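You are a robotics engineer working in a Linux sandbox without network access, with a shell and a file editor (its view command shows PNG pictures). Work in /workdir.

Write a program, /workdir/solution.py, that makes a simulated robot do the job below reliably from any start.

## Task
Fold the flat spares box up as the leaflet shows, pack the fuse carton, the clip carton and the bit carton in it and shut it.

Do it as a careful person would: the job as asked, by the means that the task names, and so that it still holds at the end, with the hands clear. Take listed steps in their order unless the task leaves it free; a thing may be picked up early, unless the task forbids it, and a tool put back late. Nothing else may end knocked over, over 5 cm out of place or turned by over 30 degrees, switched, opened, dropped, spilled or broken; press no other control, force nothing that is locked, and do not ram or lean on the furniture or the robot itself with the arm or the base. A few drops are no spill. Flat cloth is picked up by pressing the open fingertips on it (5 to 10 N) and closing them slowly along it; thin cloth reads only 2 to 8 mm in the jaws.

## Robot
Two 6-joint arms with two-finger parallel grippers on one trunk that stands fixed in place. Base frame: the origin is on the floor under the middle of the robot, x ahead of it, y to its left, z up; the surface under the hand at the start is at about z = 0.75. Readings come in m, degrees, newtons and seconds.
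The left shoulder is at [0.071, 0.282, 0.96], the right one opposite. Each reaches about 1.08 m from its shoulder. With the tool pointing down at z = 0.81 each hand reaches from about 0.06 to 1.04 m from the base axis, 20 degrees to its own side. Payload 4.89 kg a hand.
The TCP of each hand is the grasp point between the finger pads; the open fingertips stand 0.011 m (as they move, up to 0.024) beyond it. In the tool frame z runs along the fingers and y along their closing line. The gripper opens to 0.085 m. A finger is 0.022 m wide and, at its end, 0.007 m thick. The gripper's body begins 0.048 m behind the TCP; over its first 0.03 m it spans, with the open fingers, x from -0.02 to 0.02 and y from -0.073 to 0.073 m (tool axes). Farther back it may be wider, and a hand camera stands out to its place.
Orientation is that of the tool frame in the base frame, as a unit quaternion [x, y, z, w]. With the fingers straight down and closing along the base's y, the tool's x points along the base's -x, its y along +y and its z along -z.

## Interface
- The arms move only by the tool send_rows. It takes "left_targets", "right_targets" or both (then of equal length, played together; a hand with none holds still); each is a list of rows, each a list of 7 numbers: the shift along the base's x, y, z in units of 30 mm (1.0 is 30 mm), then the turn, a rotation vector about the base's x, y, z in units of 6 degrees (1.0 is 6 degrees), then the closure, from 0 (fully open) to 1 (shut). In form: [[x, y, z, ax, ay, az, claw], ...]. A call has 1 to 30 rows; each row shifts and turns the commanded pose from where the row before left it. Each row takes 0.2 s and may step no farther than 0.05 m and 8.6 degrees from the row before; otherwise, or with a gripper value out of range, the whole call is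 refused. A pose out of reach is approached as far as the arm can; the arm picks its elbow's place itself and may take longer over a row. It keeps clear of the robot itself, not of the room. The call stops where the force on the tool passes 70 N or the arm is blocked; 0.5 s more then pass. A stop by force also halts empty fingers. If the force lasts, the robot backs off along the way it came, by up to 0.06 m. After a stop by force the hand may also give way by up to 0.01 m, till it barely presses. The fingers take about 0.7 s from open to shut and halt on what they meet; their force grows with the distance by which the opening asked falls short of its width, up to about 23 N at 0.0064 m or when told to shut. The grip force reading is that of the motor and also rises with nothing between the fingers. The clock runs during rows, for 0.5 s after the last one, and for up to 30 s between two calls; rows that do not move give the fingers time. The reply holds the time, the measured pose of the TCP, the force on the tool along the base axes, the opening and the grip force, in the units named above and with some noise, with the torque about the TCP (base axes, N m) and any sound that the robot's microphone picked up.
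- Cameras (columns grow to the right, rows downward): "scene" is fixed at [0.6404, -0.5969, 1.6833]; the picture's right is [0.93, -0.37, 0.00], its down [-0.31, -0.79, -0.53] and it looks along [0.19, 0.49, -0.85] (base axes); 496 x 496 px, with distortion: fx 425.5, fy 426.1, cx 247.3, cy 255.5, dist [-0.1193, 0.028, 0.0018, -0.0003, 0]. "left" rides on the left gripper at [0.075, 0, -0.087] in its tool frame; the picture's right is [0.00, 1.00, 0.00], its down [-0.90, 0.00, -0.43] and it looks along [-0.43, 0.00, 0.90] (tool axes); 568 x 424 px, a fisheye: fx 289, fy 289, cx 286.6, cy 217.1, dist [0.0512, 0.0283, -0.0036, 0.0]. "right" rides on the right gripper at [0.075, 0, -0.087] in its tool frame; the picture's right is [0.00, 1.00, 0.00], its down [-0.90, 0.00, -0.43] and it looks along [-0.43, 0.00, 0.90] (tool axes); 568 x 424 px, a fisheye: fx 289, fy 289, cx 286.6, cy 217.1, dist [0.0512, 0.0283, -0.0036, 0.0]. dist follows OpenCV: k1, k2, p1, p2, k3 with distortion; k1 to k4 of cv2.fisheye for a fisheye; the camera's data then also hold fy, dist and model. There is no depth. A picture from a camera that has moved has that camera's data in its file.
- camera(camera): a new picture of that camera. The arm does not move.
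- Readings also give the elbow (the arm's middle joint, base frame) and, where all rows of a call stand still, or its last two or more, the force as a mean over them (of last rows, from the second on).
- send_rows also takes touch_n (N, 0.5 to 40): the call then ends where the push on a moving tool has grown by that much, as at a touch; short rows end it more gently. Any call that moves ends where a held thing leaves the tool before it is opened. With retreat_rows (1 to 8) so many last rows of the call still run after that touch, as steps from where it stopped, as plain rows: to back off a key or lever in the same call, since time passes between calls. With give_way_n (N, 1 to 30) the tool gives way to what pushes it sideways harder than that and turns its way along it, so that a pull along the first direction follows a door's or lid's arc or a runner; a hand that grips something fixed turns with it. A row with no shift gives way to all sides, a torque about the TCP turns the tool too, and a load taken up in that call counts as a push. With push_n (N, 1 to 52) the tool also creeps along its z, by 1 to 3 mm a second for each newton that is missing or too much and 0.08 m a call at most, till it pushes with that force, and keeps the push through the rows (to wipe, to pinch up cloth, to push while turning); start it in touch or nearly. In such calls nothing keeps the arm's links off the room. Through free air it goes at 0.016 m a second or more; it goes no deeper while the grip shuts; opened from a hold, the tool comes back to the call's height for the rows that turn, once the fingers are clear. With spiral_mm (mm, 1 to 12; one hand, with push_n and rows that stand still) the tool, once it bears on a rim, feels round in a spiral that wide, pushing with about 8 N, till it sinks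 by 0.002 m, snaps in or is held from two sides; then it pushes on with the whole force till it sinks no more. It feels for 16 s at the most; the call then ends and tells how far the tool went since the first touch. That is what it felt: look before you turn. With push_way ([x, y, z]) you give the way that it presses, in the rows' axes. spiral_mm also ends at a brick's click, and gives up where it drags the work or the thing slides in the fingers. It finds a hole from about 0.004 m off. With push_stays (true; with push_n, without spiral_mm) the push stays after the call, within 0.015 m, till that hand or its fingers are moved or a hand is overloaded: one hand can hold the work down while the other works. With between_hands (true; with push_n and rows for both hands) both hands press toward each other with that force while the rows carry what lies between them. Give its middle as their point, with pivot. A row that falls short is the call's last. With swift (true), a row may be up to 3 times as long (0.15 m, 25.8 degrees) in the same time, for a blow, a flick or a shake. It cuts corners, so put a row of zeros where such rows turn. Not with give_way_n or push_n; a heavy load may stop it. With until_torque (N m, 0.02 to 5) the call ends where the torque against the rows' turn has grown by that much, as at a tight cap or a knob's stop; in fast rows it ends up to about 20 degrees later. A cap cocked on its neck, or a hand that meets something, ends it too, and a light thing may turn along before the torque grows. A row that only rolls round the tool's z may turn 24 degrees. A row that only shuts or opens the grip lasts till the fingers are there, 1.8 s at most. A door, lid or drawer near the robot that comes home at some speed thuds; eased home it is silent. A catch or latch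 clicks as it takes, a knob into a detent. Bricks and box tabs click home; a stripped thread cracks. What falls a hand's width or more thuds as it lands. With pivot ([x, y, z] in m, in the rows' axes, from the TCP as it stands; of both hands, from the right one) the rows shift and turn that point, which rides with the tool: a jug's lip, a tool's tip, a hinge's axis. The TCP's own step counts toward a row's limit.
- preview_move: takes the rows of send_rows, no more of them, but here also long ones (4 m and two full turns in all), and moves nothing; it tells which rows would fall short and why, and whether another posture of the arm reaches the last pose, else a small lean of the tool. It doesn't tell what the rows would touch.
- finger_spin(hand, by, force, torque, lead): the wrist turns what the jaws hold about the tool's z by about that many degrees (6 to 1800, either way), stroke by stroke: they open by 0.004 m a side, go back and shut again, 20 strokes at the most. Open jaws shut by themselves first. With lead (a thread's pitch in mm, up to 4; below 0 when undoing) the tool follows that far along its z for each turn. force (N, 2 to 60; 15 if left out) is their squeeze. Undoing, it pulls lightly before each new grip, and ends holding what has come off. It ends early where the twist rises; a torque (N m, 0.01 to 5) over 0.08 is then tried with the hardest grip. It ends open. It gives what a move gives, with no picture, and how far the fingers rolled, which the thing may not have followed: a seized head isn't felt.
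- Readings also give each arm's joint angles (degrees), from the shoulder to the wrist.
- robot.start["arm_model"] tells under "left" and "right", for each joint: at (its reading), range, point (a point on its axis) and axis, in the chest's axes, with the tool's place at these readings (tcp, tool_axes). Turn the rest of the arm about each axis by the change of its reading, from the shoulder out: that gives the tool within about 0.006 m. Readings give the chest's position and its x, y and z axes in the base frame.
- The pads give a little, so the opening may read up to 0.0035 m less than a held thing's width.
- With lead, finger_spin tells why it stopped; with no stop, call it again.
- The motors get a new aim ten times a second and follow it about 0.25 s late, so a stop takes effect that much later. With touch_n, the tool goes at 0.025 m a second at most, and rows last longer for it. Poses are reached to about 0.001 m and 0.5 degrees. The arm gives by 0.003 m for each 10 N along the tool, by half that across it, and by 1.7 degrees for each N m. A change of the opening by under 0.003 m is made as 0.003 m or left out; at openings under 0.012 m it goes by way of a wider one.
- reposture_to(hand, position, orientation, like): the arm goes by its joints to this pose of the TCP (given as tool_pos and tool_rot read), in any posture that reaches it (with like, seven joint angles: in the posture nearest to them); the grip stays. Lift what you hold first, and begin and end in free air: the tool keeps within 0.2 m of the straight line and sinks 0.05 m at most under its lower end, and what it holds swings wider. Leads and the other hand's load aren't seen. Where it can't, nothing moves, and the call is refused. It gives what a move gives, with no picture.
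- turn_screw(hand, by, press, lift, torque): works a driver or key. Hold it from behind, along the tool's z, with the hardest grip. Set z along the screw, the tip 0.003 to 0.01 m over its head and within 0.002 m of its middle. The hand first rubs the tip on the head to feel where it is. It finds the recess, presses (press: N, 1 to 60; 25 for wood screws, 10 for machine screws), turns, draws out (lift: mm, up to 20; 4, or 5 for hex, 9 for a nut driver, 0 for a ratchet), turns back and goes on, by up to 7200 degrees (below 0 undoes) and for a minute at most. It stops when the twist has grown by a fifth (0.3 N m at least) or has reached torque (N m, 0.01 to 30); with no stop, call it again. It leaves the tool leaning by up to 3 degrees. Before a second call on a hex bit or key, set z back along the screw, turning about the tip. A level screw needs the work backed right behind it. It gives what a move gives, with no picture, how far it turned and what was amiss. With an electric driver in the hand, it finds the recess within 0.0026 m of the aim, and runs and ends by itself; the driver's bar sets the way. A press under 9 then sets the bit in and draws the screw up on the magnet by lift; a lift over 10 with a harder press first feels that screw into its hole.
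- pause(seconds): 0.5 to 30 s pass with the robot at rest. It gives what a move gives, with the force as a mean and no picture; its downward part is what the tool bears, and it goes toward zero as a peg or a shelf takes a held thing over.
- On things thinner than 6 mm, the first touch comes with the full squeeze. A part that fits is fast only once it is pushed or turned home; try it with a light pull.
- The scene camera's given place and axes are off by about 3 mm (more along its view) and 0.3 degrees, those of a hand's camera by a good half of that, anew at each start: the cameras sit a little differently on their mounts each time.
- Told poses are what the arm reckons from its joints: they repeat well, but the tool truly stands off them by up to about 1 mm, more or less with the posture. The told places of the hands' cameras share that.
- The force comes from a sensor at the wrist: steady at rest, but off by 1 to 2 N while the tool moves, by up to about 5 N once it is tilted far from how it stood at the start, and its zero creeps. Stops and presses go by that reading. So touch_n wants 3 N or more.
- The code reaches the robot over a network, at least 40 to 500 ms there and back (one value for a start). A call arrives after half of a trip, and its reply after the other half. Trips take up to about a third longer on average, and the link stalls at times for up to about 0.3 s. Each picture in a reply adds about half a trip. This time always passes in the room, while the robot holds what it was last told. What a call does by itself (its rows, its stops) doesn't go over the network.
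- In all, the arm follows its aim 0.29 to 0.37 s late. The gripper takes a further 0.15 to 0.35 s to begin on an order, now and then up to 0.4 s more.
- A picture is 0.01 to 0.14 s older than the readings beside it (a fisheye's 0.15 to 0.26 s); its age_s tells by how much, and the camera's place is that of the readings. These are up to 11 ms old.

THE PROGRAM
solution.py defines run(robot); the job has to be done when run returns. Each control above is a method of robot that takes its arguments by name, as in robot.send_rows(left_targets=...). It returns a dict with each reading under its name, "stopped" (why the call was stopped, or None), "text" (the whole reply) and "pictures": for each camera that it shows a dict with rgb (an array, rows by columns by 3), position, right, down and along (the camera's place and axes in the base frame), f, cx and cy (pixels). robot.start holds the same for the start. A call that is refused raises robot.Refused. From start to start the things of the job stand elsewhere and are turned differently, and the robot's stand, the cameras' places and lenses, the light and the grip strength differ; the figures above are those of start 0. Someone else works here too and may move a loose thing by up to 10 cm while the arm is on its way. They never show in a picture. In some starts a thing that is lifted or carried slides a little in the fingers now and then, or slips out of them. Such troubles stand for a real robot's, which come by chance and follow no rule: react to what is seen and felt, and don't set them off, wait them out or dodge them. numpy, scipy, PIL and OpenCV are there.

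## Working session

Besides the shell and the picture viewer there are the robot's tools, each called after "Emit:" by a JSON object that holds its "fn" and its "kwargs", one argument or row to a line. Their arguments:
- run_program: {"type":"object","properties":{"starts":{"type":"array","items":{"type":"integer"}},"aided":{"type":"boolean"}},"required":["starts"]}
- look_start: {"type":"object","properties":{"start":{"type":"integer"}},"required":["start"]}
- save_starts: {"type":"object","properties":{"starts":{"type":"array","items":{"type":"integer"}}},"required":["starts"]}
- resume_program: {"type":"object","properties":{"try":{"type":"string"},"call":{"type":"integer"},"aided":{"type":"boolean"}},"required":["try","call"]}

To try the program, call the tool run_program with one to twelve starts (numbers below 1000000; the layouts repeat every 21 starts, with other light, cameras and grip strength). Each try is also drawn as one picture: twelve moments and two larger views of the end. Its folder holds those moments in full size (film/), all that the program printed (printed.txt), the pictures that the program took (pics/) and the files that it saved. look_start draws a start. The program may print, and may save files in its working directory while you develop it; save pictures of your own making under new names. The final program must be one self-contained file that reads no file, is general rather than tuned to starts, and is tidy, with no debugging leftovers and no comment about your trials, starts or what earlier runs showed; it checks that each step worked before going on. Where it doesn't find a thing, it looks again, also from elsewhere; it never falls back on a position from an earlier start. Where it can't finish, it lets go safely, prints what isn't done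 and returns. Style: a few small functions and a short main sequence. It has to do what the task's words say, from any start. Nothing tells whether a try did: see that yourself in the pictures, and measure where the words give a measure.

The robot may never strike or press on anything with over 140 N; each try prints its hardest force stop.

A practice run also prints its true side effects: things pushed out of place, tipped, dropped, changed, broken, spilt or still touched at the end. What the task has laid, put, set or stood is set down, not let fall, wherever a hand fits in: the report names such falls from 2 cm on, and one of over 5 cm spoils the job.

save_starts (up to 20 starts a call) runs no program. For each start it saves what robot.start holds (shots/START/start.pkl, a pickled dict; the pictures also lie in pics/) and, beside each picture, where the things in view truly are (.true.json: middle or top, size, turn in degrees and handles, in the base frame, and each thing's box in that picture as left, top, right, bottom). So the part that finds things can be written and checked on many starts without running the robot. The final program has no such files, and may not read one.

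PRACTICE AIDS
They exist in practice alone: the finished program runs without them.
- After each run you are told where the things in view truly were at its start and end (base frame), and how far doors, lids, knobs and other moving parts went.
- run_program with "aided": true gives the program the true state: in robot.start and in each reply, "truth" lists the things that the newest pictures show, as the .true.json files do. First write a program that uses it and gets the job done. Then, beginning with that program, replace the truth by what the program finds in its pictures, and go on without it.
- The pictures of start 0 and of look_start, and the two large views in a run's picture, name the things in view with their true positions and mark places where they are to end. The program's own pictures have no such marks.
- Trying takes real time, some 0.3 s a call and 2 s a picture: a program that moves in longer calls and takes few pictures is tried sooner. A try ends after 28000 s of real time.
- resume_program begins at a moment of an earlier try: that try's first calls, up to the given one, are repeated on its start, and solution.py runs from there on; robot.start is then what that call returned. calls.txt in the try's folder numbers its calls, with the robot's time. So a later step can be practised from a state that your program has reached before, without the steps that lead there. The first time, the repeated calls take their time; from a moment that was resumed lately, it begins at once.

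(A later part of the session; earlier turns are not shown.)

View /workdir/v/m0.png

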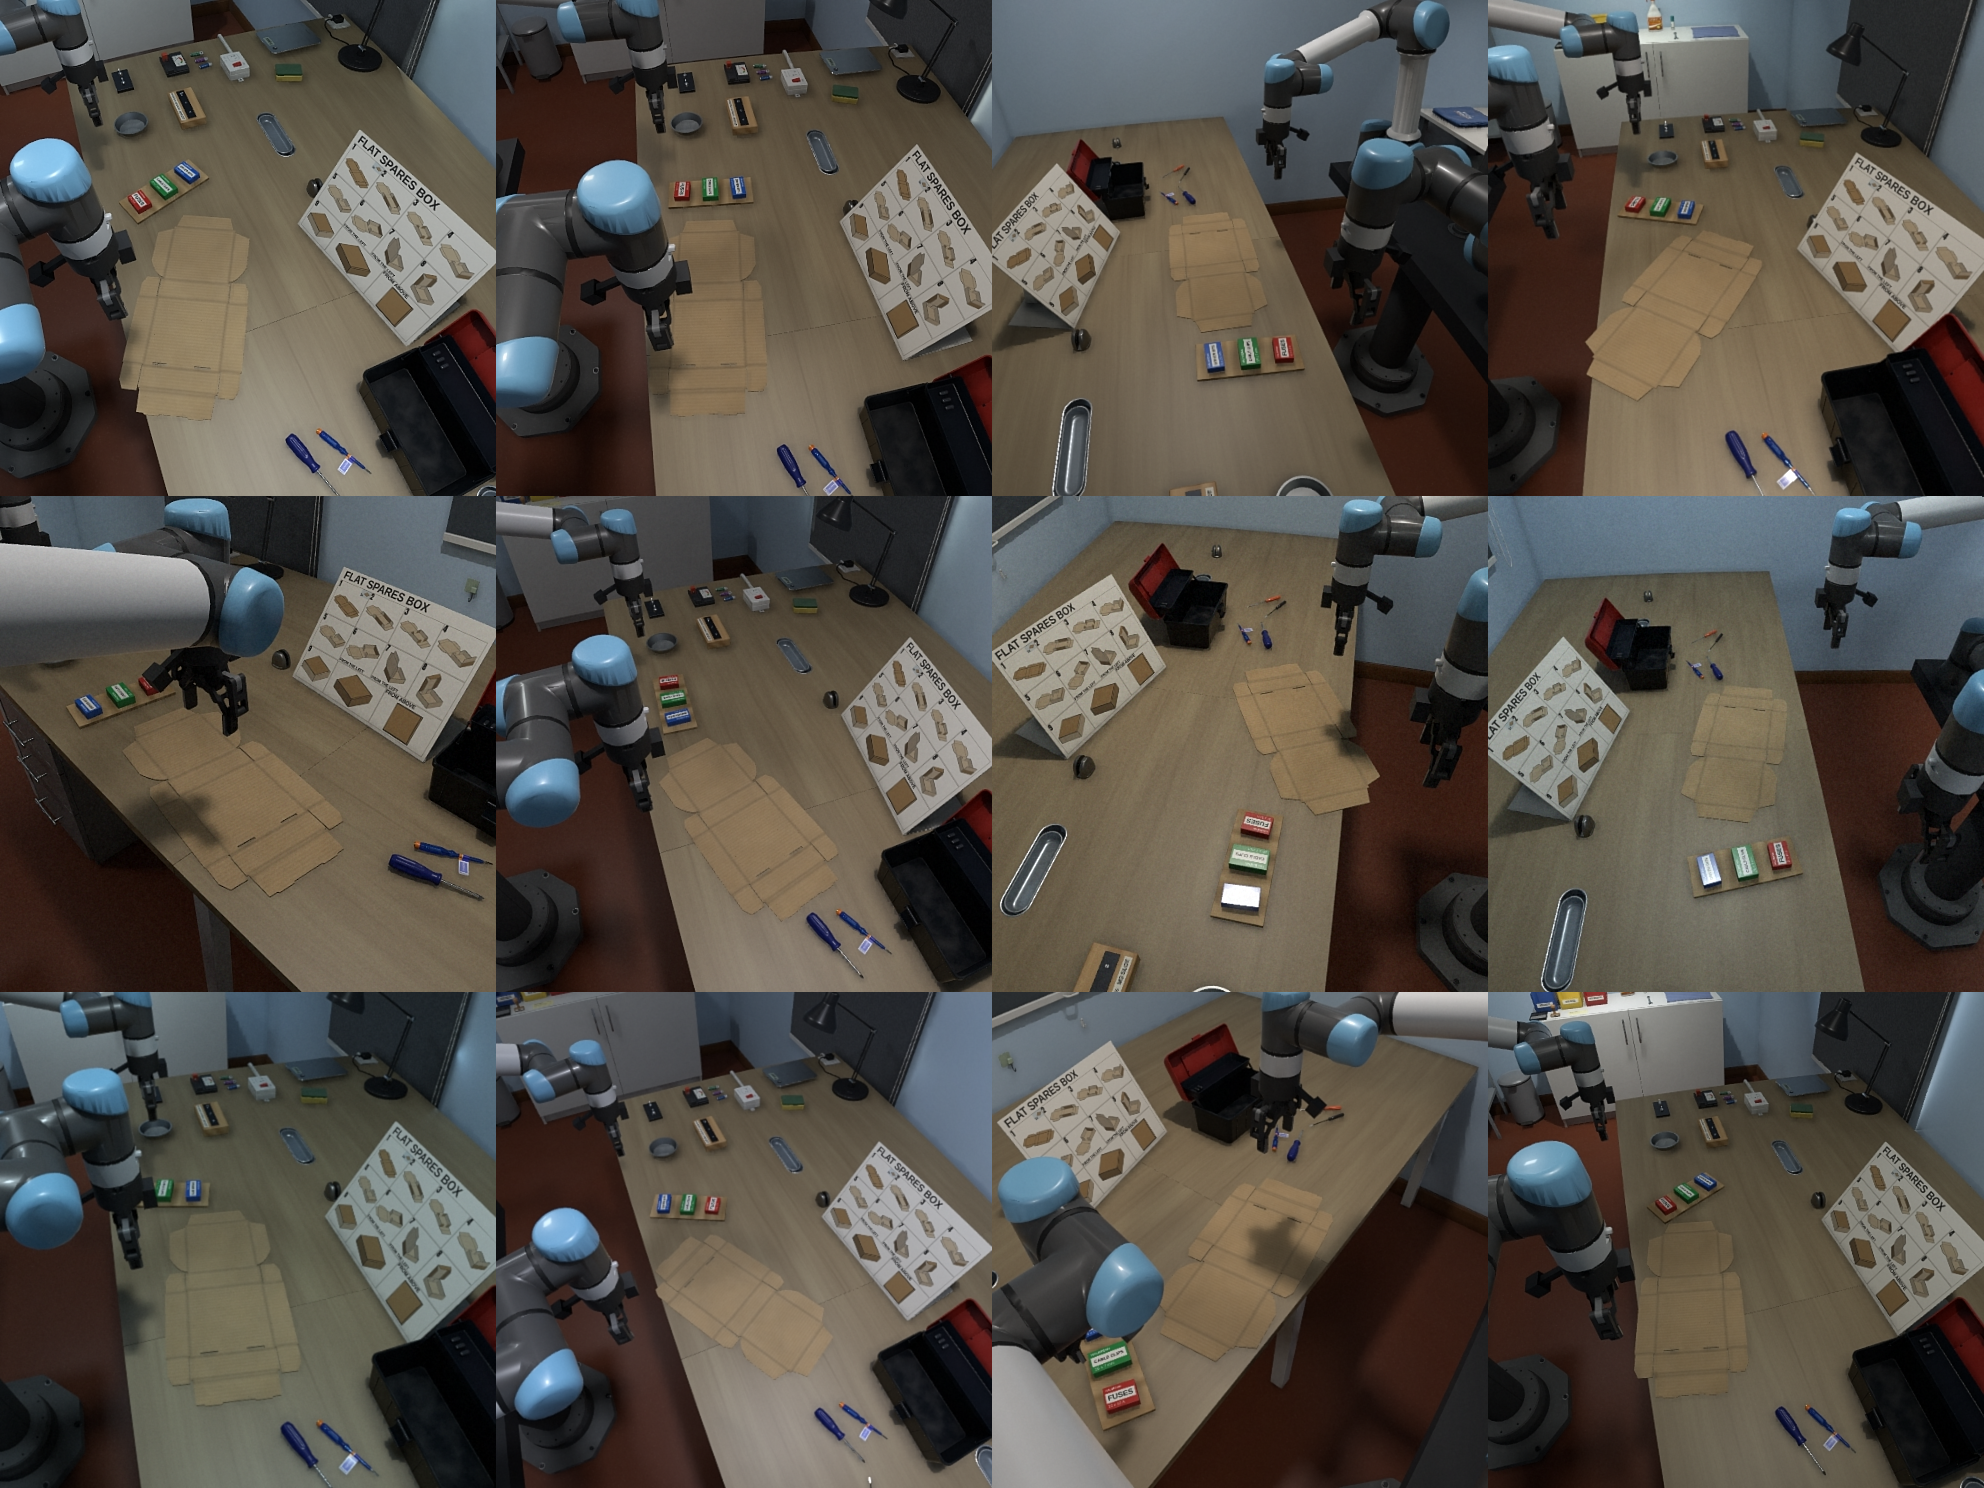

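View /workdir/v/m1.png

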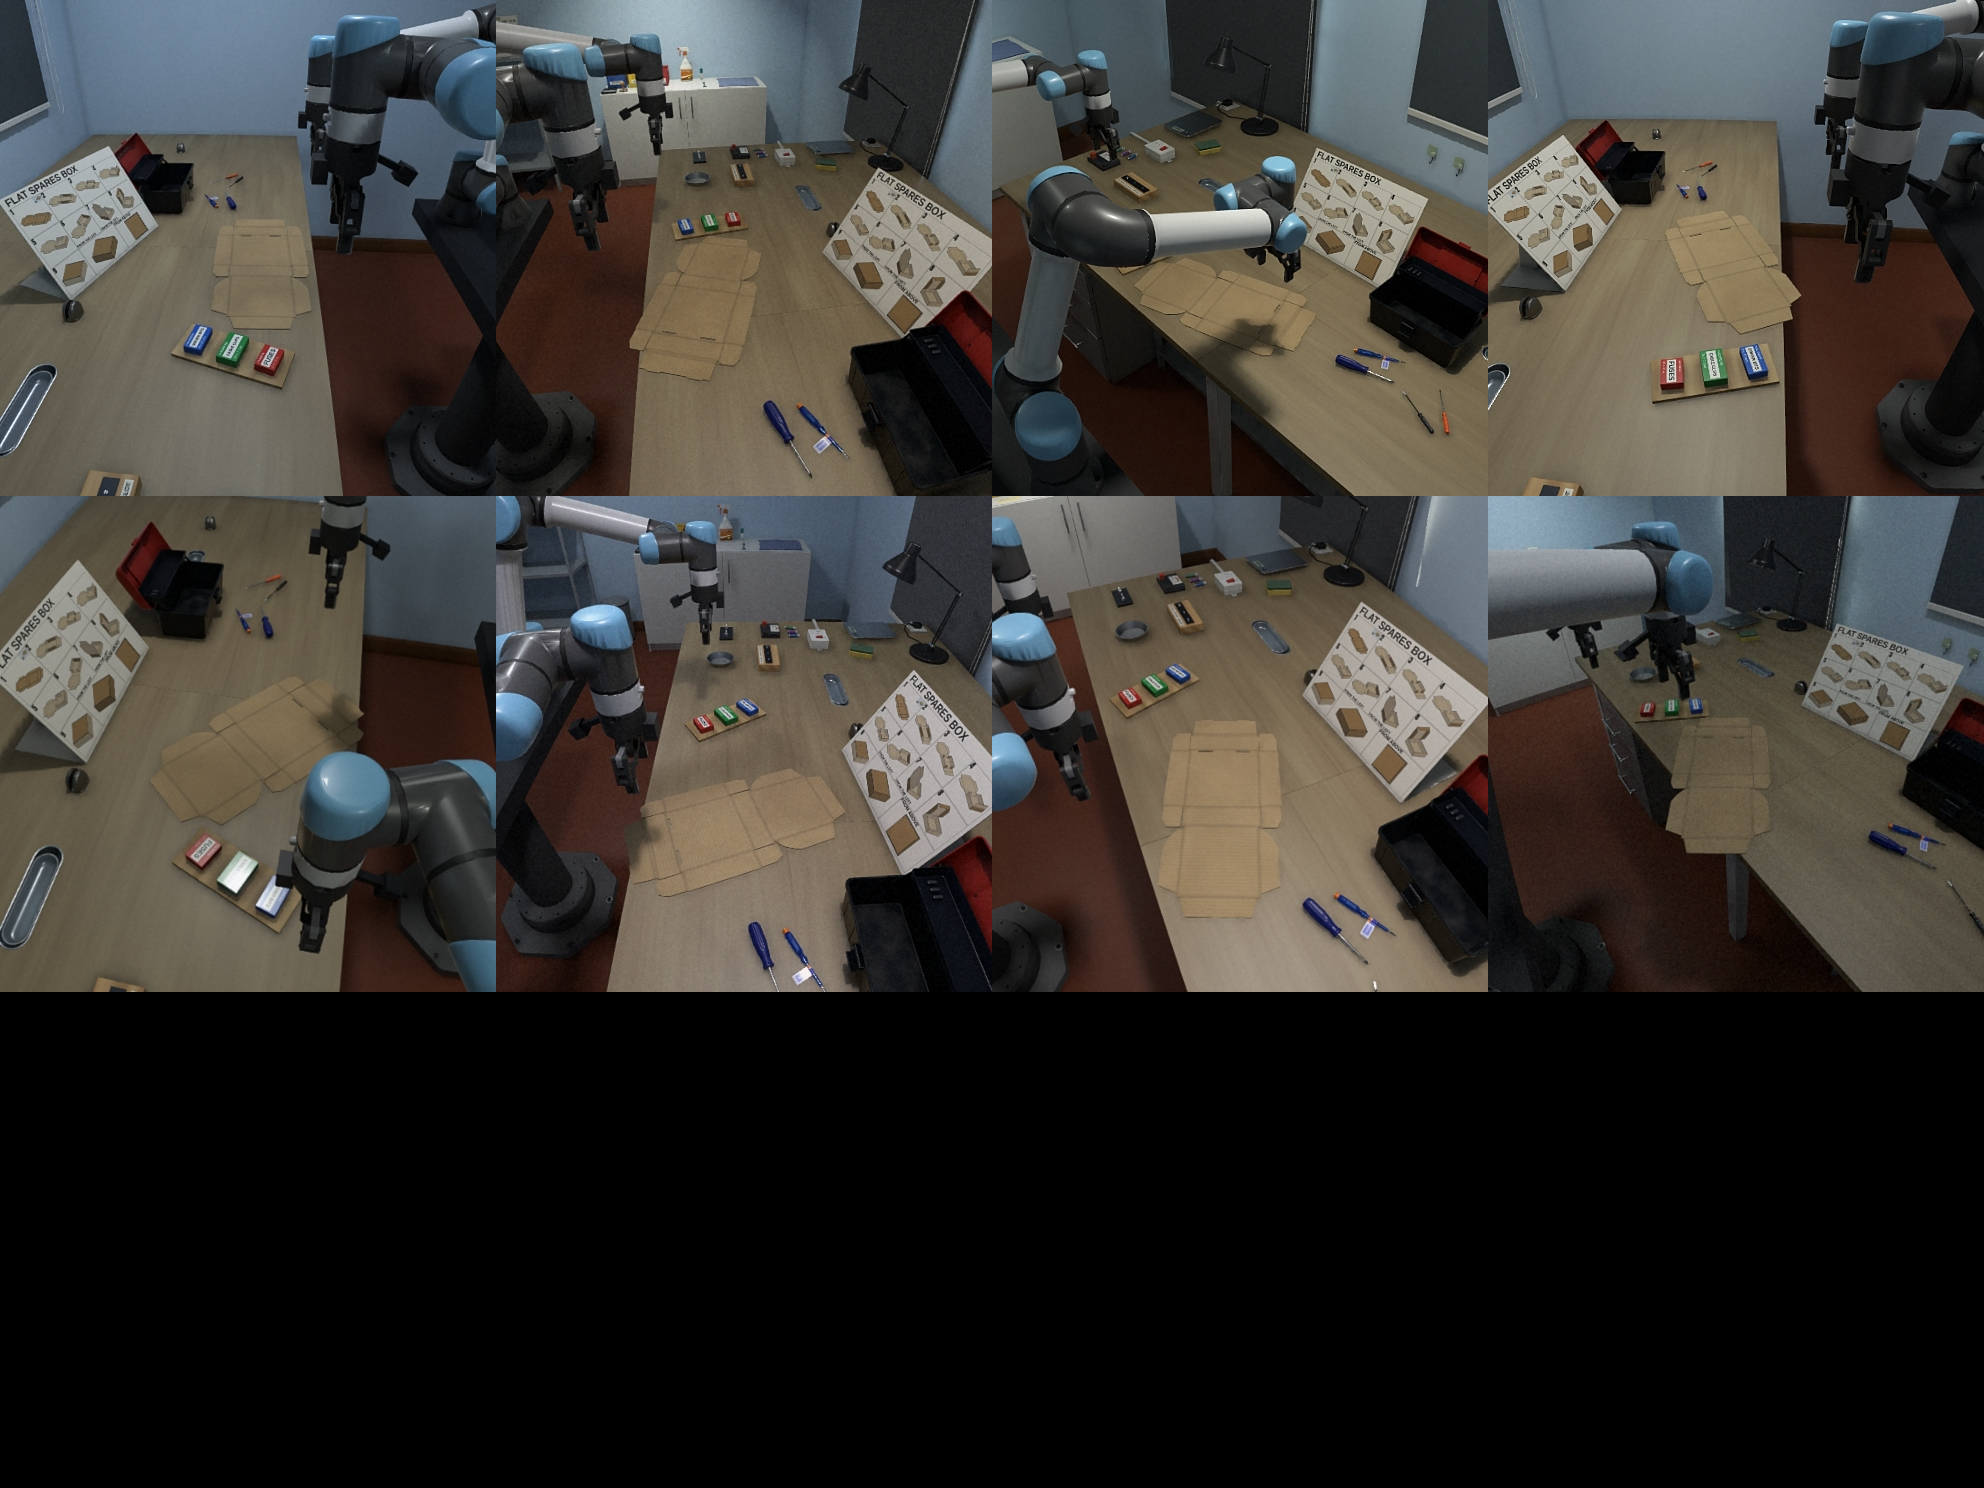

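```bash
cd /workdir; mkdir -p src; cat > src/cam.py <<'E'
import numpy as np, cv2, json, pickle
def rays(c, px):
    px=np.asarray(px,float).reshape(-1,1,2)
    K=np.array([[c['f'],0,c['cx']],[0,c['fy'],c['cy']],[0,0,1]])
    d=np.array(c['dist'],float)
    u=(cv2.fisheye.undistortPoints(px,K,d) if c['model']=='fisheye' else cv2.undistortPoints(px,K,d)).reshape(-1,2)
    return u[:,:1]*np.array(c['right'])+u[:,1:]*np.array(c['down'])+np.array(c['along'])
def onz(c,px,z):
    r=rays(c,px); p=np.array(c['position'])
    return p+r*((z-p[2])/r[:,2:])
def proj(c,P):
    P=np.asarray(P,float); sh=P.shape[:-1]
    q=(P.reshape(-1,3)-np.array(c['position']))@np.array([c['right'],c['down'],c['along']]).T
    d=c['dist']
    if c['model']=='fisheye':
        r=np.hypot(q[:,0],q[:,1])+1e-12; t=np.arctan2(r,q[:,2]); t2=t*t
        s=t*(1+t2*(d[0]+t2*(d[1]+t2*(d[2]+t2*d[3]))))/r
        x,y=q[:,0]*s,q[:,1]*s
    else:
        a,b=q[:,0]/q[:,2],q[:,1]/q[:,2]; r2=a*a+b*b
        k=1+r2*(d[0]+r2*(d[1]+r2*d[4]))
        x=a*k+2*d[2]*a*b+d[3]*(r2+2*a*a); y=b*k+d[2]*(r2+2*b*b)+2*d[3]*a*b
    return np.stack([c['f']*x+c['cx'],c['fy']*y+c['cy']],-1).reshape(*sh,2)
def load(p):
    from PIL import Image
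    c=json.load(open(p+'.json')); c['rgb']=np.array(Image.open(p+'.png').convert('RGB')); return c
E
python3 -c "
import sys; sys.path.insert(0,'src')
from cam import *
c=load('shots/0/pics/000_scene')
print(onz(c,[(298,224),(406,345)],0.75))
print(onz(c,[(66,70),(167,495)],0.75))
c=load('shots/0/pics/000_right')
print(onz(c,[(0,134),(190,109),(400,111),(560,133)],0.75))
"
```

```text
[[ 1.01906882 -0.01218721  0.75      ]
 [ 1.1080432  -0.41899158  0.75      ]]
[[ 0.51918467  0.96675238  0.75      ]
 [ 0.50306236 -0.51370223  0.75      ]]
[[ 0.50053159 -0.75299025  0.75      ]
 [ 0.50166801 -0.36059596  0.75      ]
 [ 0.50354282 -0.06127473  0.75      ]
 [ 0.50586025  0.26556561  0.75      ]]
```

```bash
cd /workdir; cat > src/lib0.py <<'E'
import numpy as np, cv2, json, pickle
from scipy.spatial.transform import Rotation as Rot
def unit(v):
    v=np.asarray(v,float); return v/np.linalg.norm(v)
def frame(z,y):
    z=unit(z); y=np.asarray(y,float); y=unit(y-z*(y@z)); return np.column_stack([np.cross(y,z),y,z])
class Rig:
    def __init__(s,robot):
        s.r=robot; s.last=robot.start; s.p={}; s.R={}; s.c={}
        for h in ('left','right'):
            s.sync(h); s.c[h]=1-s.last[h+'_finger_gap']/0.085
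    def sync(s,h):
        s.p[h]=np.array(s.last[h+'_tool_pos']); s.R[h]=Rot.from_quat(s.last[h+'_tool_rot']).as_matrix()
    def rows(s,h,p,R,c,step=0.045,turn=8.0,n=None):
        d=np.asarray(p)-s.p[h]; w=np.degrees(Rot.from_matrix(R@s.R[h].T).as_rotvec())
        n=n or max(1,int(np.ceil(max(np.linalg.norm(d)/step,np.linalg.norm(w)/turn))))
        s.p[h]=np.array(p,float); s.R[h]=R; s.c[h]=c
        return [[*(d/n/0.03),*(w/n/6),c]]*n
    def go(s,h,p=None,R=None,c=None,step=0.045,turn=8.0,**kw):
        rows=s.rows(h,s.p[h] if p is None else p,s.R[h] if R is None else R,s.c[h] if c is None else c,step,turn)
        rows=[[float(x) for x in r] for r in rows]
        for i in range(0,len(rows),30):
            s.last=s.r.send_rows(**{h+'_targets':rows[i:i+30]},**kw)
            if s.last['stopped']:
                print('STOP',s.last['stopped']); s.sync(h); break
        return s.last
E
cat src/lib0.py > solution.py; cat >> solution.py <<'E'
def run(robot):
    g=Rig(robot)
    print([a for a in dir(robot) if not a.startswith('_')])
    print(json.dumps(robot.start.get('truth'))[:3000])
    # camera views of the leaflet
    def camto(h,pos,along,right):
        along=unit(along); right=unit(right-along*(np.dot(right,along))); down=np.cross(along,right)
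        C=np.column_stack([right,down,along])
        T=np.column_stack([[0,1,0],[-0.9027,0,-0.4302],[-0.4302,0,0.9027]])
        R=C@T.T
        R=Rot.from_matrix(R).as_matrix()
        r=g.go(h,np.array(pos)-R@[0.075,0,-0.087],R)
        print(r['text']); print(list(r['pictures']))
        r=robot.camera(camera=h); print(list(r.keys()), r['text'])
    n=np.array([0.977,0.213,0]); t=np.array([-0.213,0.977,0])
    b=np.array([1.063,-0.215,0.75])
    a=unit(n*0.8+np.array([0,0,-0.6]))
    up=np.cross(a,t); up*=np.sign(up[2])
    for s_,u_,d in [(0,0.10,0.28),(0.11,0.16,0.18),(-0.11,0.16,0.18),(-0.11,0.08,0.18),(0.11,0.08,0.18)]:
        camto('right',b+t*s_+up*u_-a*d,a,t)
    camto('right',[0.64,-0.25,1.0],[0,0,-1],np.array([0,1.,0]))
    camto('right',[0.64,-0.30,0.92],[0,0,-1],np.array([0,1.,0]))
    camto('right',[0.74,-0.05,0.95],[0,0,-1],np.array([0,1.,0]))
    r=robot.camera(camera='right'); print(json.dumps(r.get('truth')))
E
```

```text
(no output)
```

Emit:
{"fn": "run_program", "kwargs": {
  "starts": [0],
  "aided": true
}}

```text
start 0: the program ran to its end; ended at 16 s after 17 calls; force stops 0; side effects: none; picture: runs/002_start0/film.png
truly, at the start (base frame, m): flat spares box middle [0.644, -0.203, 0.751], turned -26.0 degrees; fuse carton middle [0.633, 0.207, 0.769], turned -74.0 degrees; flat spares box inside top [0.644, -0.201, 0.753], turned -26.0 degrees; clip carton middle [0.71, 0.235, 0.769], turned -70.0 degrees; bit carton middle [0.787, 0.264, 0.768], turned -66.0 degrees; spares board middle [0.71, 0.235, 0.754], turned -70.0 degrees; flat spares box left front ear middle [0.494, -0.255, 0.751], turned to -0.0 degrees (shut 90.0, open 0.0); flat spares box left side middle [0.544, -0.154, 0.751], turned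 to 0.0 degrees (shut 90.0, open 0.0); flat spares box front wall middle [0.594, -0.303, 0.751], turned to -0.0 degrees (shut 90.0, open 0.0); steel parts dish middle [0.68, 0.54, 0.762], turned -90.0 degrees; flat spares box wall top middle [0.582, -0.328, 0.751], turned to -0.0 degrees (shut 90.0, open 0.0); flat spares box inner wall middle [0.57, -0.352, 0.751], turned to -0.0 degrees (shut 90.0, open 0.0); flat spares box left back ear middle [0.593, -0.055, 0.751], turned to 0.0 degrees (shut 90.0, open 0.0); flat spares box back wall middle [0.693, -0.103, 0.751], turned to -0.0 degrees (shut 90.0, open 0.0); flat spares box right front ear middle [0.693, -0.353, 0.751], turned to -0.0 degrees (shut 90.0, open 0.0); flat spares box right side middle [0.743, -0.252, 0.751], turned to 0.0 degrees (shut 90.0, open 0.0)
truly, at the end (base frame, m): flat spares box middle [0.644, -0.203, 0.751], turned -26.0 degrees; fuse carton middle [0.633, 0.207, 0.769], turned -74.0 degrees; flat spares box inside top [0.644, -0.201, 0.753], turned -26.0 degrees; clip carton middle [0.71, 0.235, 0.769], turned -70.0 degrees; bit carton middle [0.787, 0.264, 0.768], turned -66.0 degrees; flat spares box lid middle [0.74, -0.008, 0.751], turned to 0.0 degrees (shut 90.0, open 0.0); flat spares box left lid wing middle [0.651, 0.039, 0.751], turned to 0.0 degrees (shut 90.0, open 0.0); flat spares box back wall middle [0.693, -0.103, 0.751], turned to -0.0 degrees (shut 90.0, open 0.0); flat spares box left back ear middle [0.593, -0.055, 0.751], turned to 0.0 degrees (shut 90.0, open 0.0); flat spares box lid flap middle [0.785, 0.083, 0.751], turned to 0.0 degrees (shut 90.0, open 0.0); flat spares box right lid wing middle [0.832, -0.05, 0.751], turned to 0.0 degrees (shut 90.0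, open 0.0); flat spares box right back ear middle [0.792, -0.153, 0.751], turned to 0.0 degrees (shut 90.0, open 0.0); flat spares box left side middle [0.544, -0.154, 0.751], turned to 0.0 degrees (shut 90.0, open 0.0); flat spares box right side middle [0.743, -0.252, 0.751], turned to 0.0 degrees (shut 90.0, open 0.0); spares board middle [0.71, 0.235, 0.754], turned -70.0 degrees; flat spares box front wall middle [0.594, -0.303, 0.751], turned to -0.0 degrees (shut 90.0, open 0.0)
truly, parts that move: flat spares box left front ear turns from 90 (shut) to 0 (open) degrees: -0 at the start, -0 to -0 on the way, -0 at the end; flat spares box left side turns from 90 (shut) to 0 (open) degrees: 0 at the start, 0 to 0 on the way, 0 at the end; flat spares box front wall turns from 90 (shut) to 0 (open) degrees: -0 at the start, -0 to -0 on the way, -0 at the end; flat spares box wall top turns from 90 (shut) to 0 (open) degrees: -0 at the start, -0 to -0 on the way, -0 at the end; flat spares box inner wall turns from 90 (shut) to 0 (open) degrees: -0 at the start, -0 to -0 on the way, -0 at the end; flat spares box left back ear turns from 90 (shut) to 0 (open) degrees: 0 at the start, 0 to 0 on the way, 0 at the end; flat spares box back wall turns from 90 (shut) to 0 (open) degrees: -0 at the start, -0 to -0 on the way, -0 at the end; flat spares box right front ear turns from 90 (shut) to 0 (open) degrees: -0 at the start, -0 to -0 on the way, -0 at the end
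name": "clip carton", "centre": [0.71, 0.235, 0.769], "size": [0.075, 0.046, 0.021], "yaw": -70.0, "tilt": 0, "foot_top_z": [0.759, 0.78]}, {"name": "bit carton", "centre": [0.787, 0.264, 0.768], "size": [0.07, 0.04, 0.019], "yaw": -66.0, "tilt": 0, "foot_top_z": [0.759, 0.778]}, {"name": "flat spares box lid", "centre": [0.74, -0.008, 0.751], "moves": "turns", "axis": [0.9, -0.44, 0.0], "pivot": [0.704, -0.081, 0.751], "now": 0.0, "shut_open": [90.0, 0.0]}, {"name": "flat spares box left lid wing", "centre": [0.651, 0.039, 0.751], "handles": [[0.643, 0.056, 0.751]], "moves": "turns", "axis": [0.44, 0.9, 0.0], "pivot": [0.666, 0.028, 0.751], "now": 0.0, "shut_open": [90.0, 0.0]}, {"name": "flat spares box back wall", "centre": [0.693, -0.103, 0.751], "moves": "turns", "axis": [0.9, -0.44, 0.0], "pivot": [0.682, -0.125, 0.751], "now": -0.0, "shut_open": [90.0, 0.0]}, {"name": "flat spares box left back ear", "centre": [0.593, -0.055, 0.751], "handles": [[0.611, -0.04, 0.751]], "moves": "turns", "axis": [0.9, -0.44, 0.0], "pivot": [0.58, -0.079, 0.751], "now": 0.0, "shut_open": [90.0, 0.0]}, {"name": "flat spares box lid flap", "centre": [0.785, 0.083, 0.751], "handles": [[0.79, 0.094, 0.751]], "moves": "turns", "axis": [0.9, -0.44, 0.0], "pivot": [0.776, 0.065, 0.751], "now": 0.0, "shut_open": [90.0, 0.0]}, {"name": "flat spares box right lid wing", "centre": [0.832, -0.05, 0.751], "handles": [[0.849, -0.046, 0.751]], "moves": "turns", "axis": [-0.44, -0.9, 0.0], "pivot": [0.813, -0.044, 0.751], "now": 0.0, "shut_open": [90.0, 0.0]}, {"name": "flat spares box right back ear", "centre": [0.792, -0.153, 0.751], "handles": [[0.798, -0.132, 0.751]], "moves": "turns", "axis": [0.9, -0.44, 0.0], "pivot": [0.781, -0.178, 0.751], "now": 0.0, "shut_open": [90.0, 0.0]}, {"name": "flat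 spares box left side", "centre": [0.544, -0.154, 0.751], "moves": "turns", "axis": [0.44, 0.9, 0.0], "pivot": [0.566, -0.165, 0.751], "now": 0.0, "shut_open": [90.0, 0.0]}, {"name": "flat spares box right side", "centre": [0.743, -0.252, 0.751], "moves": "turns", "axis": [-0.44, -0.9, 0.0], "pivot": [0.721, -0.241, 0.751], "now": 0.0, "shut_open": [90.0, 0.0]}, {"name": "spares board", "centre": [0.71, 0.235, 0.754], "size": [0.1, 0.25, 0.009], "yaw": -70.0, "tilt": 0, "foot_top_z": [0.75, 0.759]}, {"name": "flat spares box front wall", "centre": [0.594, -0.303, 0.751], "moves": "turns", "axis": [-0.9, 0.44, 0.0], "pivot": [0.605, -0.281, 0.751], "now": -0.0, "shut_open": [90.0, 0.0]}]
```

```bash
cd /workdir; ls runs/002_start0 runs/002_start0/pics; cat runs/002_start0/calls.txt | cut -c1-200; head -c 6000 runs/002_start0/printed.txt | cut -c1-400
```

```text
runs/002_start0:
calls.txt
film
film.png
pics
printed.txt
solution.py

runs/002_start0/pics:
000_left.json
000_left.png
000_right.json
000_right.png
000_scene.json
000_scene.png
002_right.json
002_right.png
004_right.json
004_right.png
007_right.json
007_right.png
009_right.json
009_right.png
011_right.json
011_right.png
014_right.json
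014_right.png
016_right.json
016_right.png
018_right.json
018_right.png
019_right.json
019_right.png
1 3.1 s send_rows
2 3.2 s camera
3 4.5 s send_rows
4 4.6 s camera
5 6.0 s send_rows
6 6.1 s camera
7 7.6 s send_rows
8 7.7 s camera
9 9.4 s send_rows
10 9.5 s camera
11 12.2 s send_rows
12 12.3 s camera
13 13.7 s send_rows
14 13.8 s camera
15 15.9 s send_rows
16 16.0 s camera
17 16.2 s camera
['Refused', 'start']
[{"name": "flat spares box", "centre": [0.644, -0.203, 0.751], "size": [0.173, 0.173, 0.003], "yaw": -26.0, "tilt": 0, "foot_top_z": [0.75, 0.753]}, {"name": "fuse carton", "centre": [0.633, 0.207, 0.769], "size": [0.06, 0.044, 0.02], "yaw": -74.0, "tilt": 0, "foot_top_z": [0.759, 0.779]}, {"name": "flat spares box inside", "top": [0.644, -0.201, 0.753], "size": [0.146, 0.136], "yaw": -26.0}, {"na
time_s: 3.1
left_tool_pos: [0.5949, 0.3288, 1.0045]
left_tool_rot: [0.001, 1.0, 0.0, 0.0]
left_ft_force: [0.7, 0.1, -0.4]
left_torque: [-0.02, 0.12, -0.01]
left_finger_gap: 0.085
left_gripper_force: 0.0
left_joint angles: [-4.6, 7.8, 0.0, 102.3, 110.1, 90.0, -4.7]
left_elbow: [0.118, 0.4179, 1.3811]
right_tool_pos: [1.0068, -0.2273, 0.9551]
right_tool_rot: [-0.107, 0.965, 0.026, 0.236]
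right_ft_force: [-2.2, -0.1, 0.2]
right_torque: [0.03, -0.28, -0.03]
right_finger_gap: 0.085
right_gripper_force: 0.1
right_joint angles: [2.4, 59.5, 0.0, 38.1, 124.7, 85.4, -9.1]
right_elbow: [0.426, -0.398, 1.176]
right joints allow a turn about the tool's z of: [180.0, -160.0]
chest position: [0.0, -0.0001, 0.96]
chest axes: [[1.0, 0.0, 0.0], [0.0, 1.0, 0.0001], [0.0, -0.0001, 1.0]]
[]
['stopped', 'text', 'taken', 'truth', 'pictures'] taken
time_s: 4.5
left_tool_pos: [0.5949, 0.3288, 1.0045]
left_tool_rot: [0.0, 1.0, 0.0, 0.0]
left_ft_force: [0.2, -0.7, 0.0]
left_torque: [0.1, 0.02, -0.02]
left_finger_gap: 0.085
left_gripper_force: 0.1
left_joint angles: [-4.6, 7.8, 0.0, 102.3, 110.1, 90.0, -4.6]
left_elbow: [0.118, 0.4179, 1.3811]
right_tool_pos: [1.0421, -0.1736, 0.9498]
right_tool_rot: [-0.107, 0.965, 0.026, 0.237]
right_ft_force: [-1.8, 0.9, 0.0]
right_torque: [-0.11, -0.24, -0.09]
right_finger_gap: 0.085
right_gripper_force: 0.0
right_joint angles: [5.7, 78.0, 0.0, 1.8, 107.3, 86.8, -6.1]
right_elbow: [0.473, -0.3721, 1.0492]
right hand out of reach, approached as far as the arm can: row 2 (row 2: joint 3 at its end (1 is at the shoulder); short by 0.016 m and 0.0 degrees)
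right joints allow a turn about the tool's z of: [180.0, -160.0]
chest position: [0.0, 0.0, 0.96]
chest axes: [[1.0, 0.0001, 0.0], [-0.0001, 1.0, 0.0], [0.0, 0.0, 1.0]]
[]
['stopped', 'text', 'taken', 'truth', 'pictures'] taken
time_s: 6.0
left_tool_pos: [0.595, 0.328, 1.0047]
left_tool_rot: [0.001, 1.0, 0.0, 0.0]
left_ft_force: [0.4, -0.3, -0.1]
left_torque: [0.04, 0.06, -0.01]
left_finger_gap: 0.085
left_gripper_force: 0.1
left_joint angles: [-4.6, 7.8, 0.0, 102.3, 110.1, 90.0, -4.7]
left_elbow: [0.118, 0.4179, 1.3811]
right_tool_pos: [1.0638, -0.2823, 0.9496]
right_tool_rot: [-0.106, 0.965, 0.026, 0.24]
right_ft_force: [-1.9, 0.2, -0.5]
right_torque: [-0.04, -0.28, -0.06]
right_finger_gap: 0.085
right_gripper_force: 0.0
right_joint angles: [-1.3, 78.3, 0.0, 1.2, 106.7, 83.5, -12.3]
right_elbow: [0.4761, -0.423, 1.046]
right hand out of reach, approached as far as the arm can: row 3 (row 3: joint 3 at its end (1 is at the shoulder); short by 0.022 m and 0.0 degrees)
right joints allow a turn about the tool's z of: [180.0, -160.0]
chest position: [0.0001, -0.0003, 0.96]
chest axes: [[1.0, -0.0002, -0.0001], [0.0002, 1.0, 0.0003], [0.0001, -0.0003, 1.0]]
[]
['stopped', 'text', 'taken', 'truth', 'pictures'] taken
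time_s: 7.6
left_tool_pos: [0.5949, 0.3286, 1.0044]
left_tool_rot: [0.001, 1.0, 0.0, 0.0]
left_ft_force: [0.8, -0.1, -0.2]
left_torque: [0.01, 0.12, -0.01]
left_finger_gap: 0.085
left_gripper_force: 0.0
left_joint angles: [-4.6, 7.8, 0.0, 102.3, 110.1, 90.0, -4.7]
left_elbow: [0.118, 0.4179, 1.3811]
right_tool_pos: [1.0176
```

```bash
cd /workdir; cat > src/rect.py <<'E'
import sys; sys.path.insert(0,'/workdir/src')
from cam import *
from PIL import Image
def plane_view(c,o,u,v,ur,vr,res):
    us=np.arange(ur[0],ur[1],res); vs=np.arange(vr[1],vr[0],-res)
    P=np.array(o)+us[None,:,None]*np.array(u)+vs[:,None,None]*np.array(v)
    px=proj(c,P).astype(np.float32)
    return cv2.remap(c['rgb'],px[...,0],px[...,1],cv2.INTER_CUBIC)
E
python3 -c "
from PIL import Image
W=Image.new('RGB',(568*4,424*4))
for i,k in enumerate(['004','007','011','009']):
    W.paste(Image.open(f'runs/002_start0/pics/{k}_right.png').resize((568*2,424*2),Image.LANCZOS).rotate(180),((i%2)*1136,(i//2)*848))
W.save('v/a.png')
Image.open(f'runs/002_start0/pics/002_right.png').resize((568*3,424*3),Image.LANCZOS).rotate(180).save('v/b.png')
"
```

```text
(no output)
```

View /workdir/v/a.png

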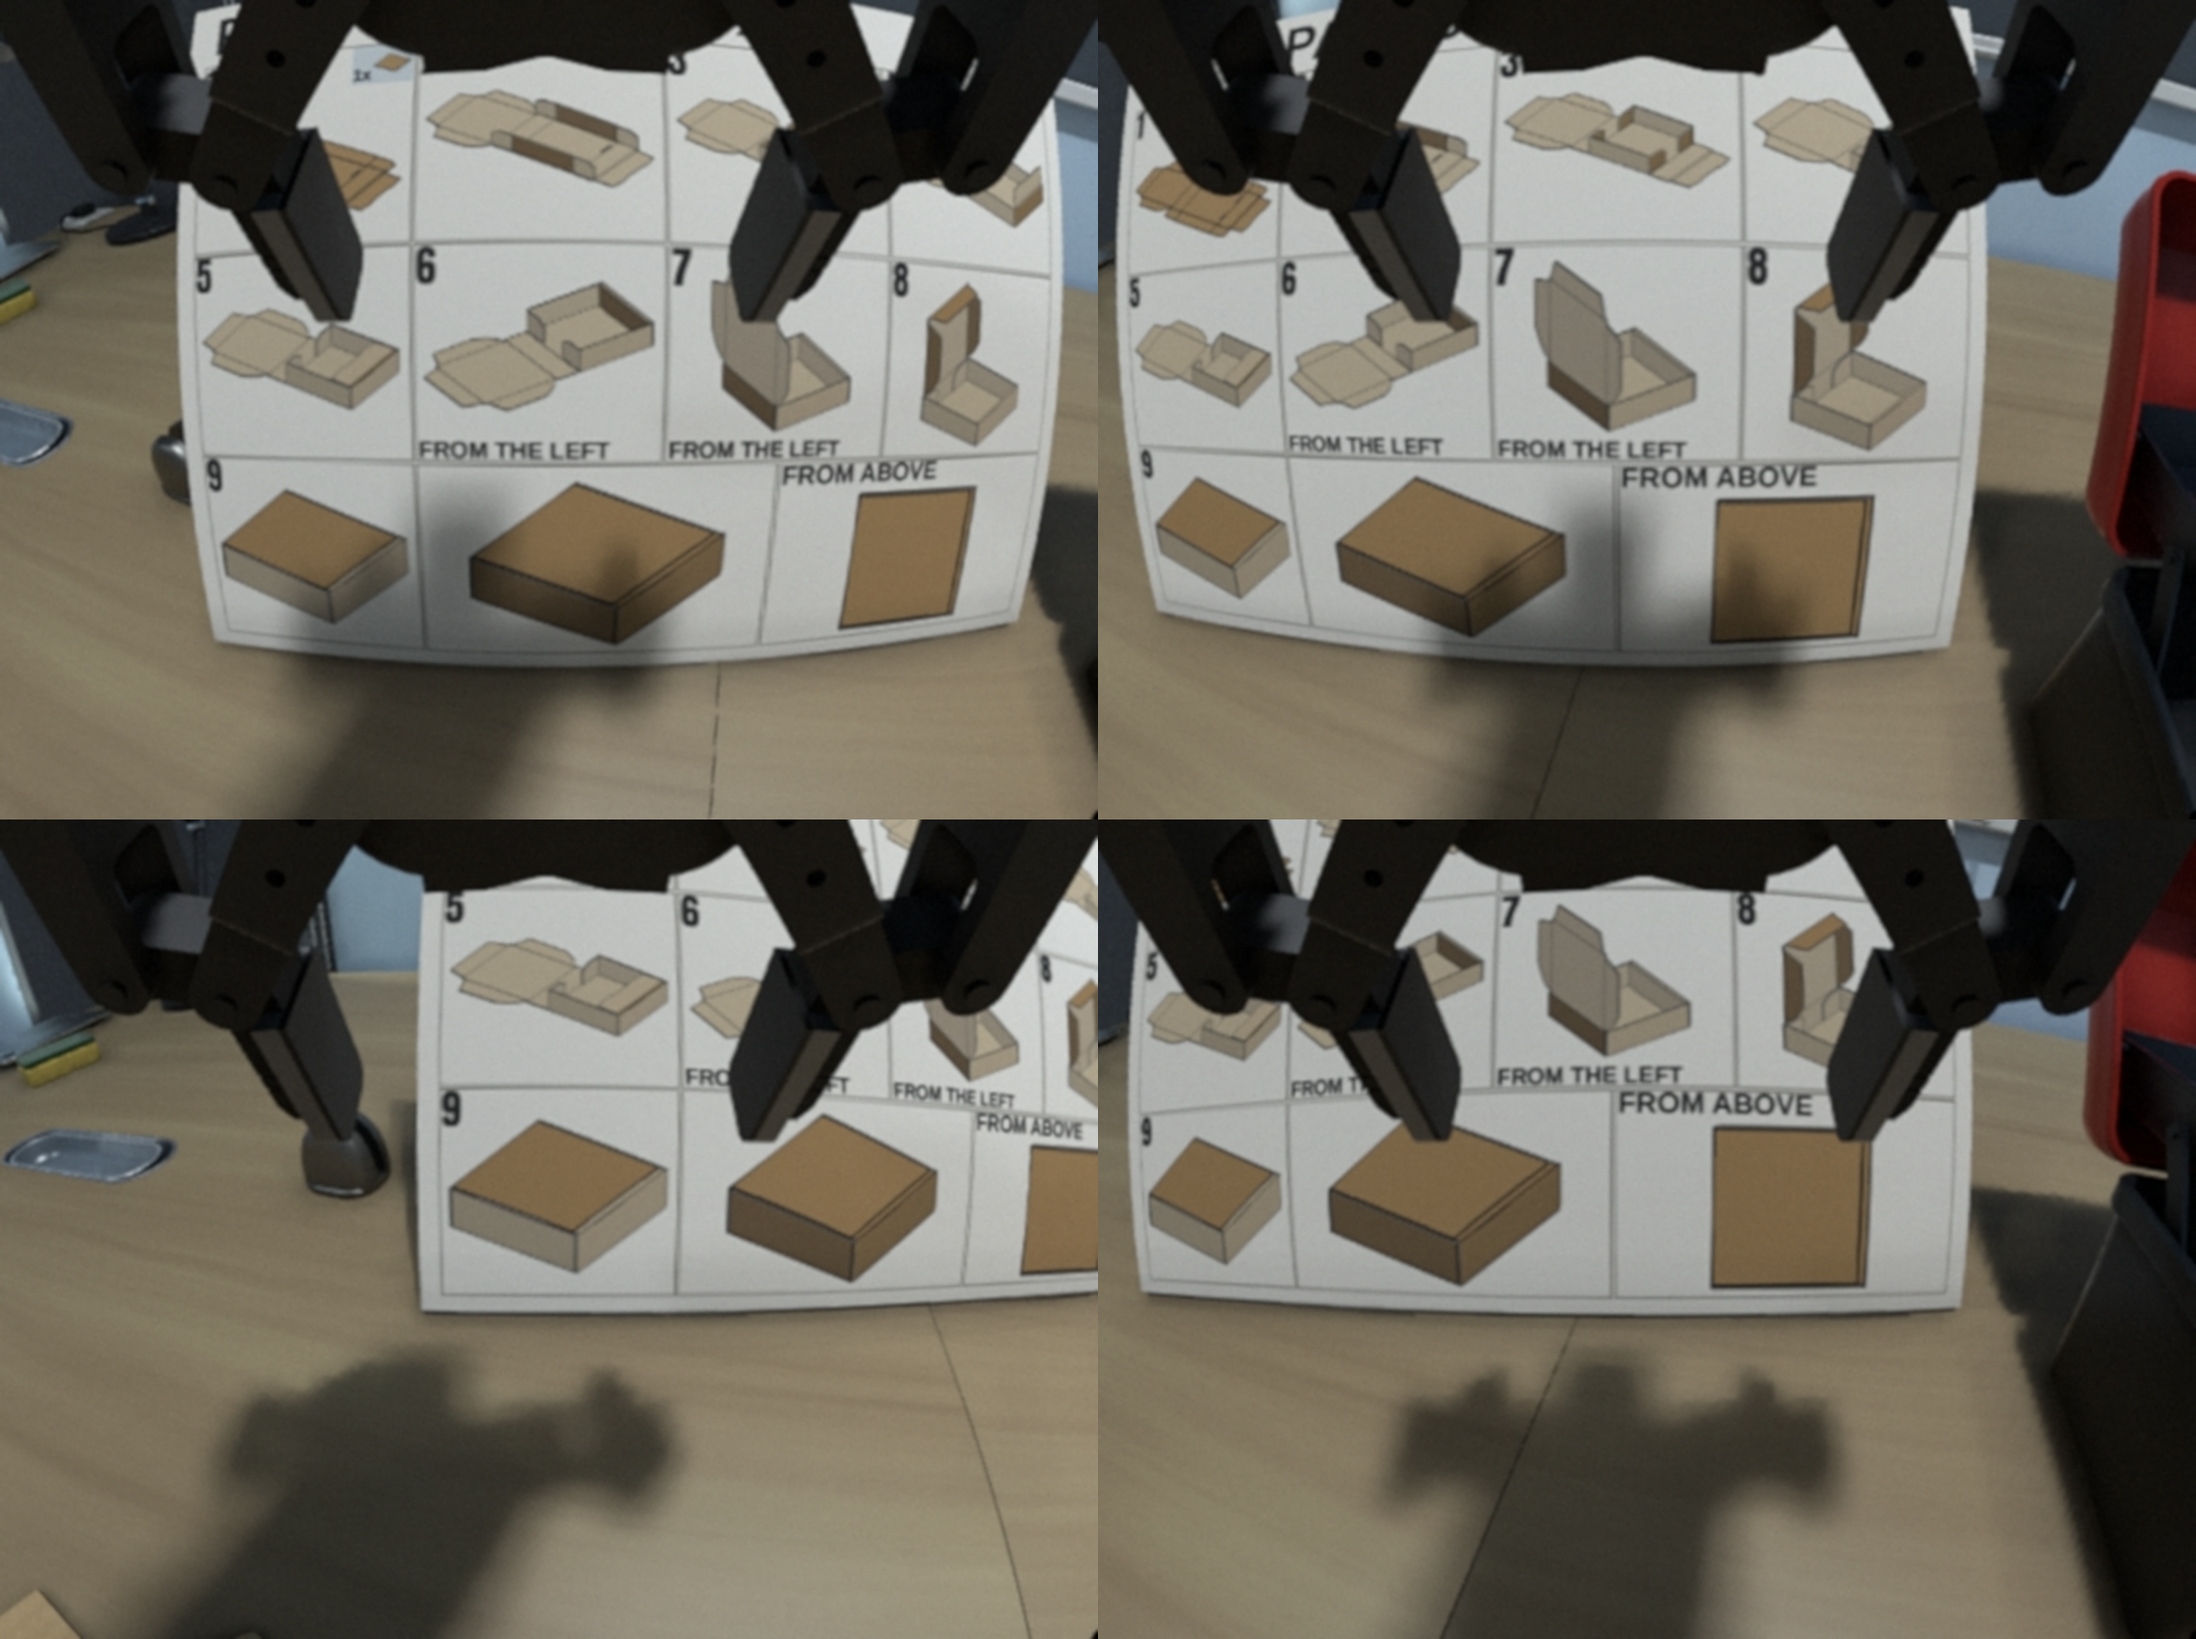

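```bash
cd /workdir; cat > /tmp/a.py <<'E'
import sys; sys.path.insert(0,'/workdir/src')
from rect import *
a=np.radians(-26.2); u=np.array([np.cos(a),np.sin(a),0]); v=np.array([-np.sin(a),np.cos(a),0])
o=np.array([0.6437,-0.203,0.753])
ims=[]
for k in ['014','016','018']:
    c=load(f'runs/002_start0/pics/{k}_right')
    im=plane_view(c,o,u,v,(-0.15,0.15),(-0.21,0.36),0.0004).copy()
    g=im.astype(float); g=np.clip((g-[140,120,85])*2.2+128,0,255).astype(np.uint8)
    im=np.ascontiguousarray(g)
    for x in range(-140,150,20):
        cv2.line(im,(int((x+150)/.4),0),(int((x+150)/.4),8),(255,0,0),1); cv2.putText(im,str(x),(int((x+150)/.4)-12,20),0,.35,(255,0,0))
    for y in range(-200,360,20):
        cv2.line(im,(0,int((360-y)/.4)),(8,int((360-y)/.4)),(255,0,0),1); cv2.putText(im,str(y),(10,int((360-y)/.4)+4),0,.35,(255,0,0))
    ims.append(im)
Image.fromarray(np.hstack(ims)).save('v/a.png')
E
python3 /tmp/a.py
```

```text
(no output)
```

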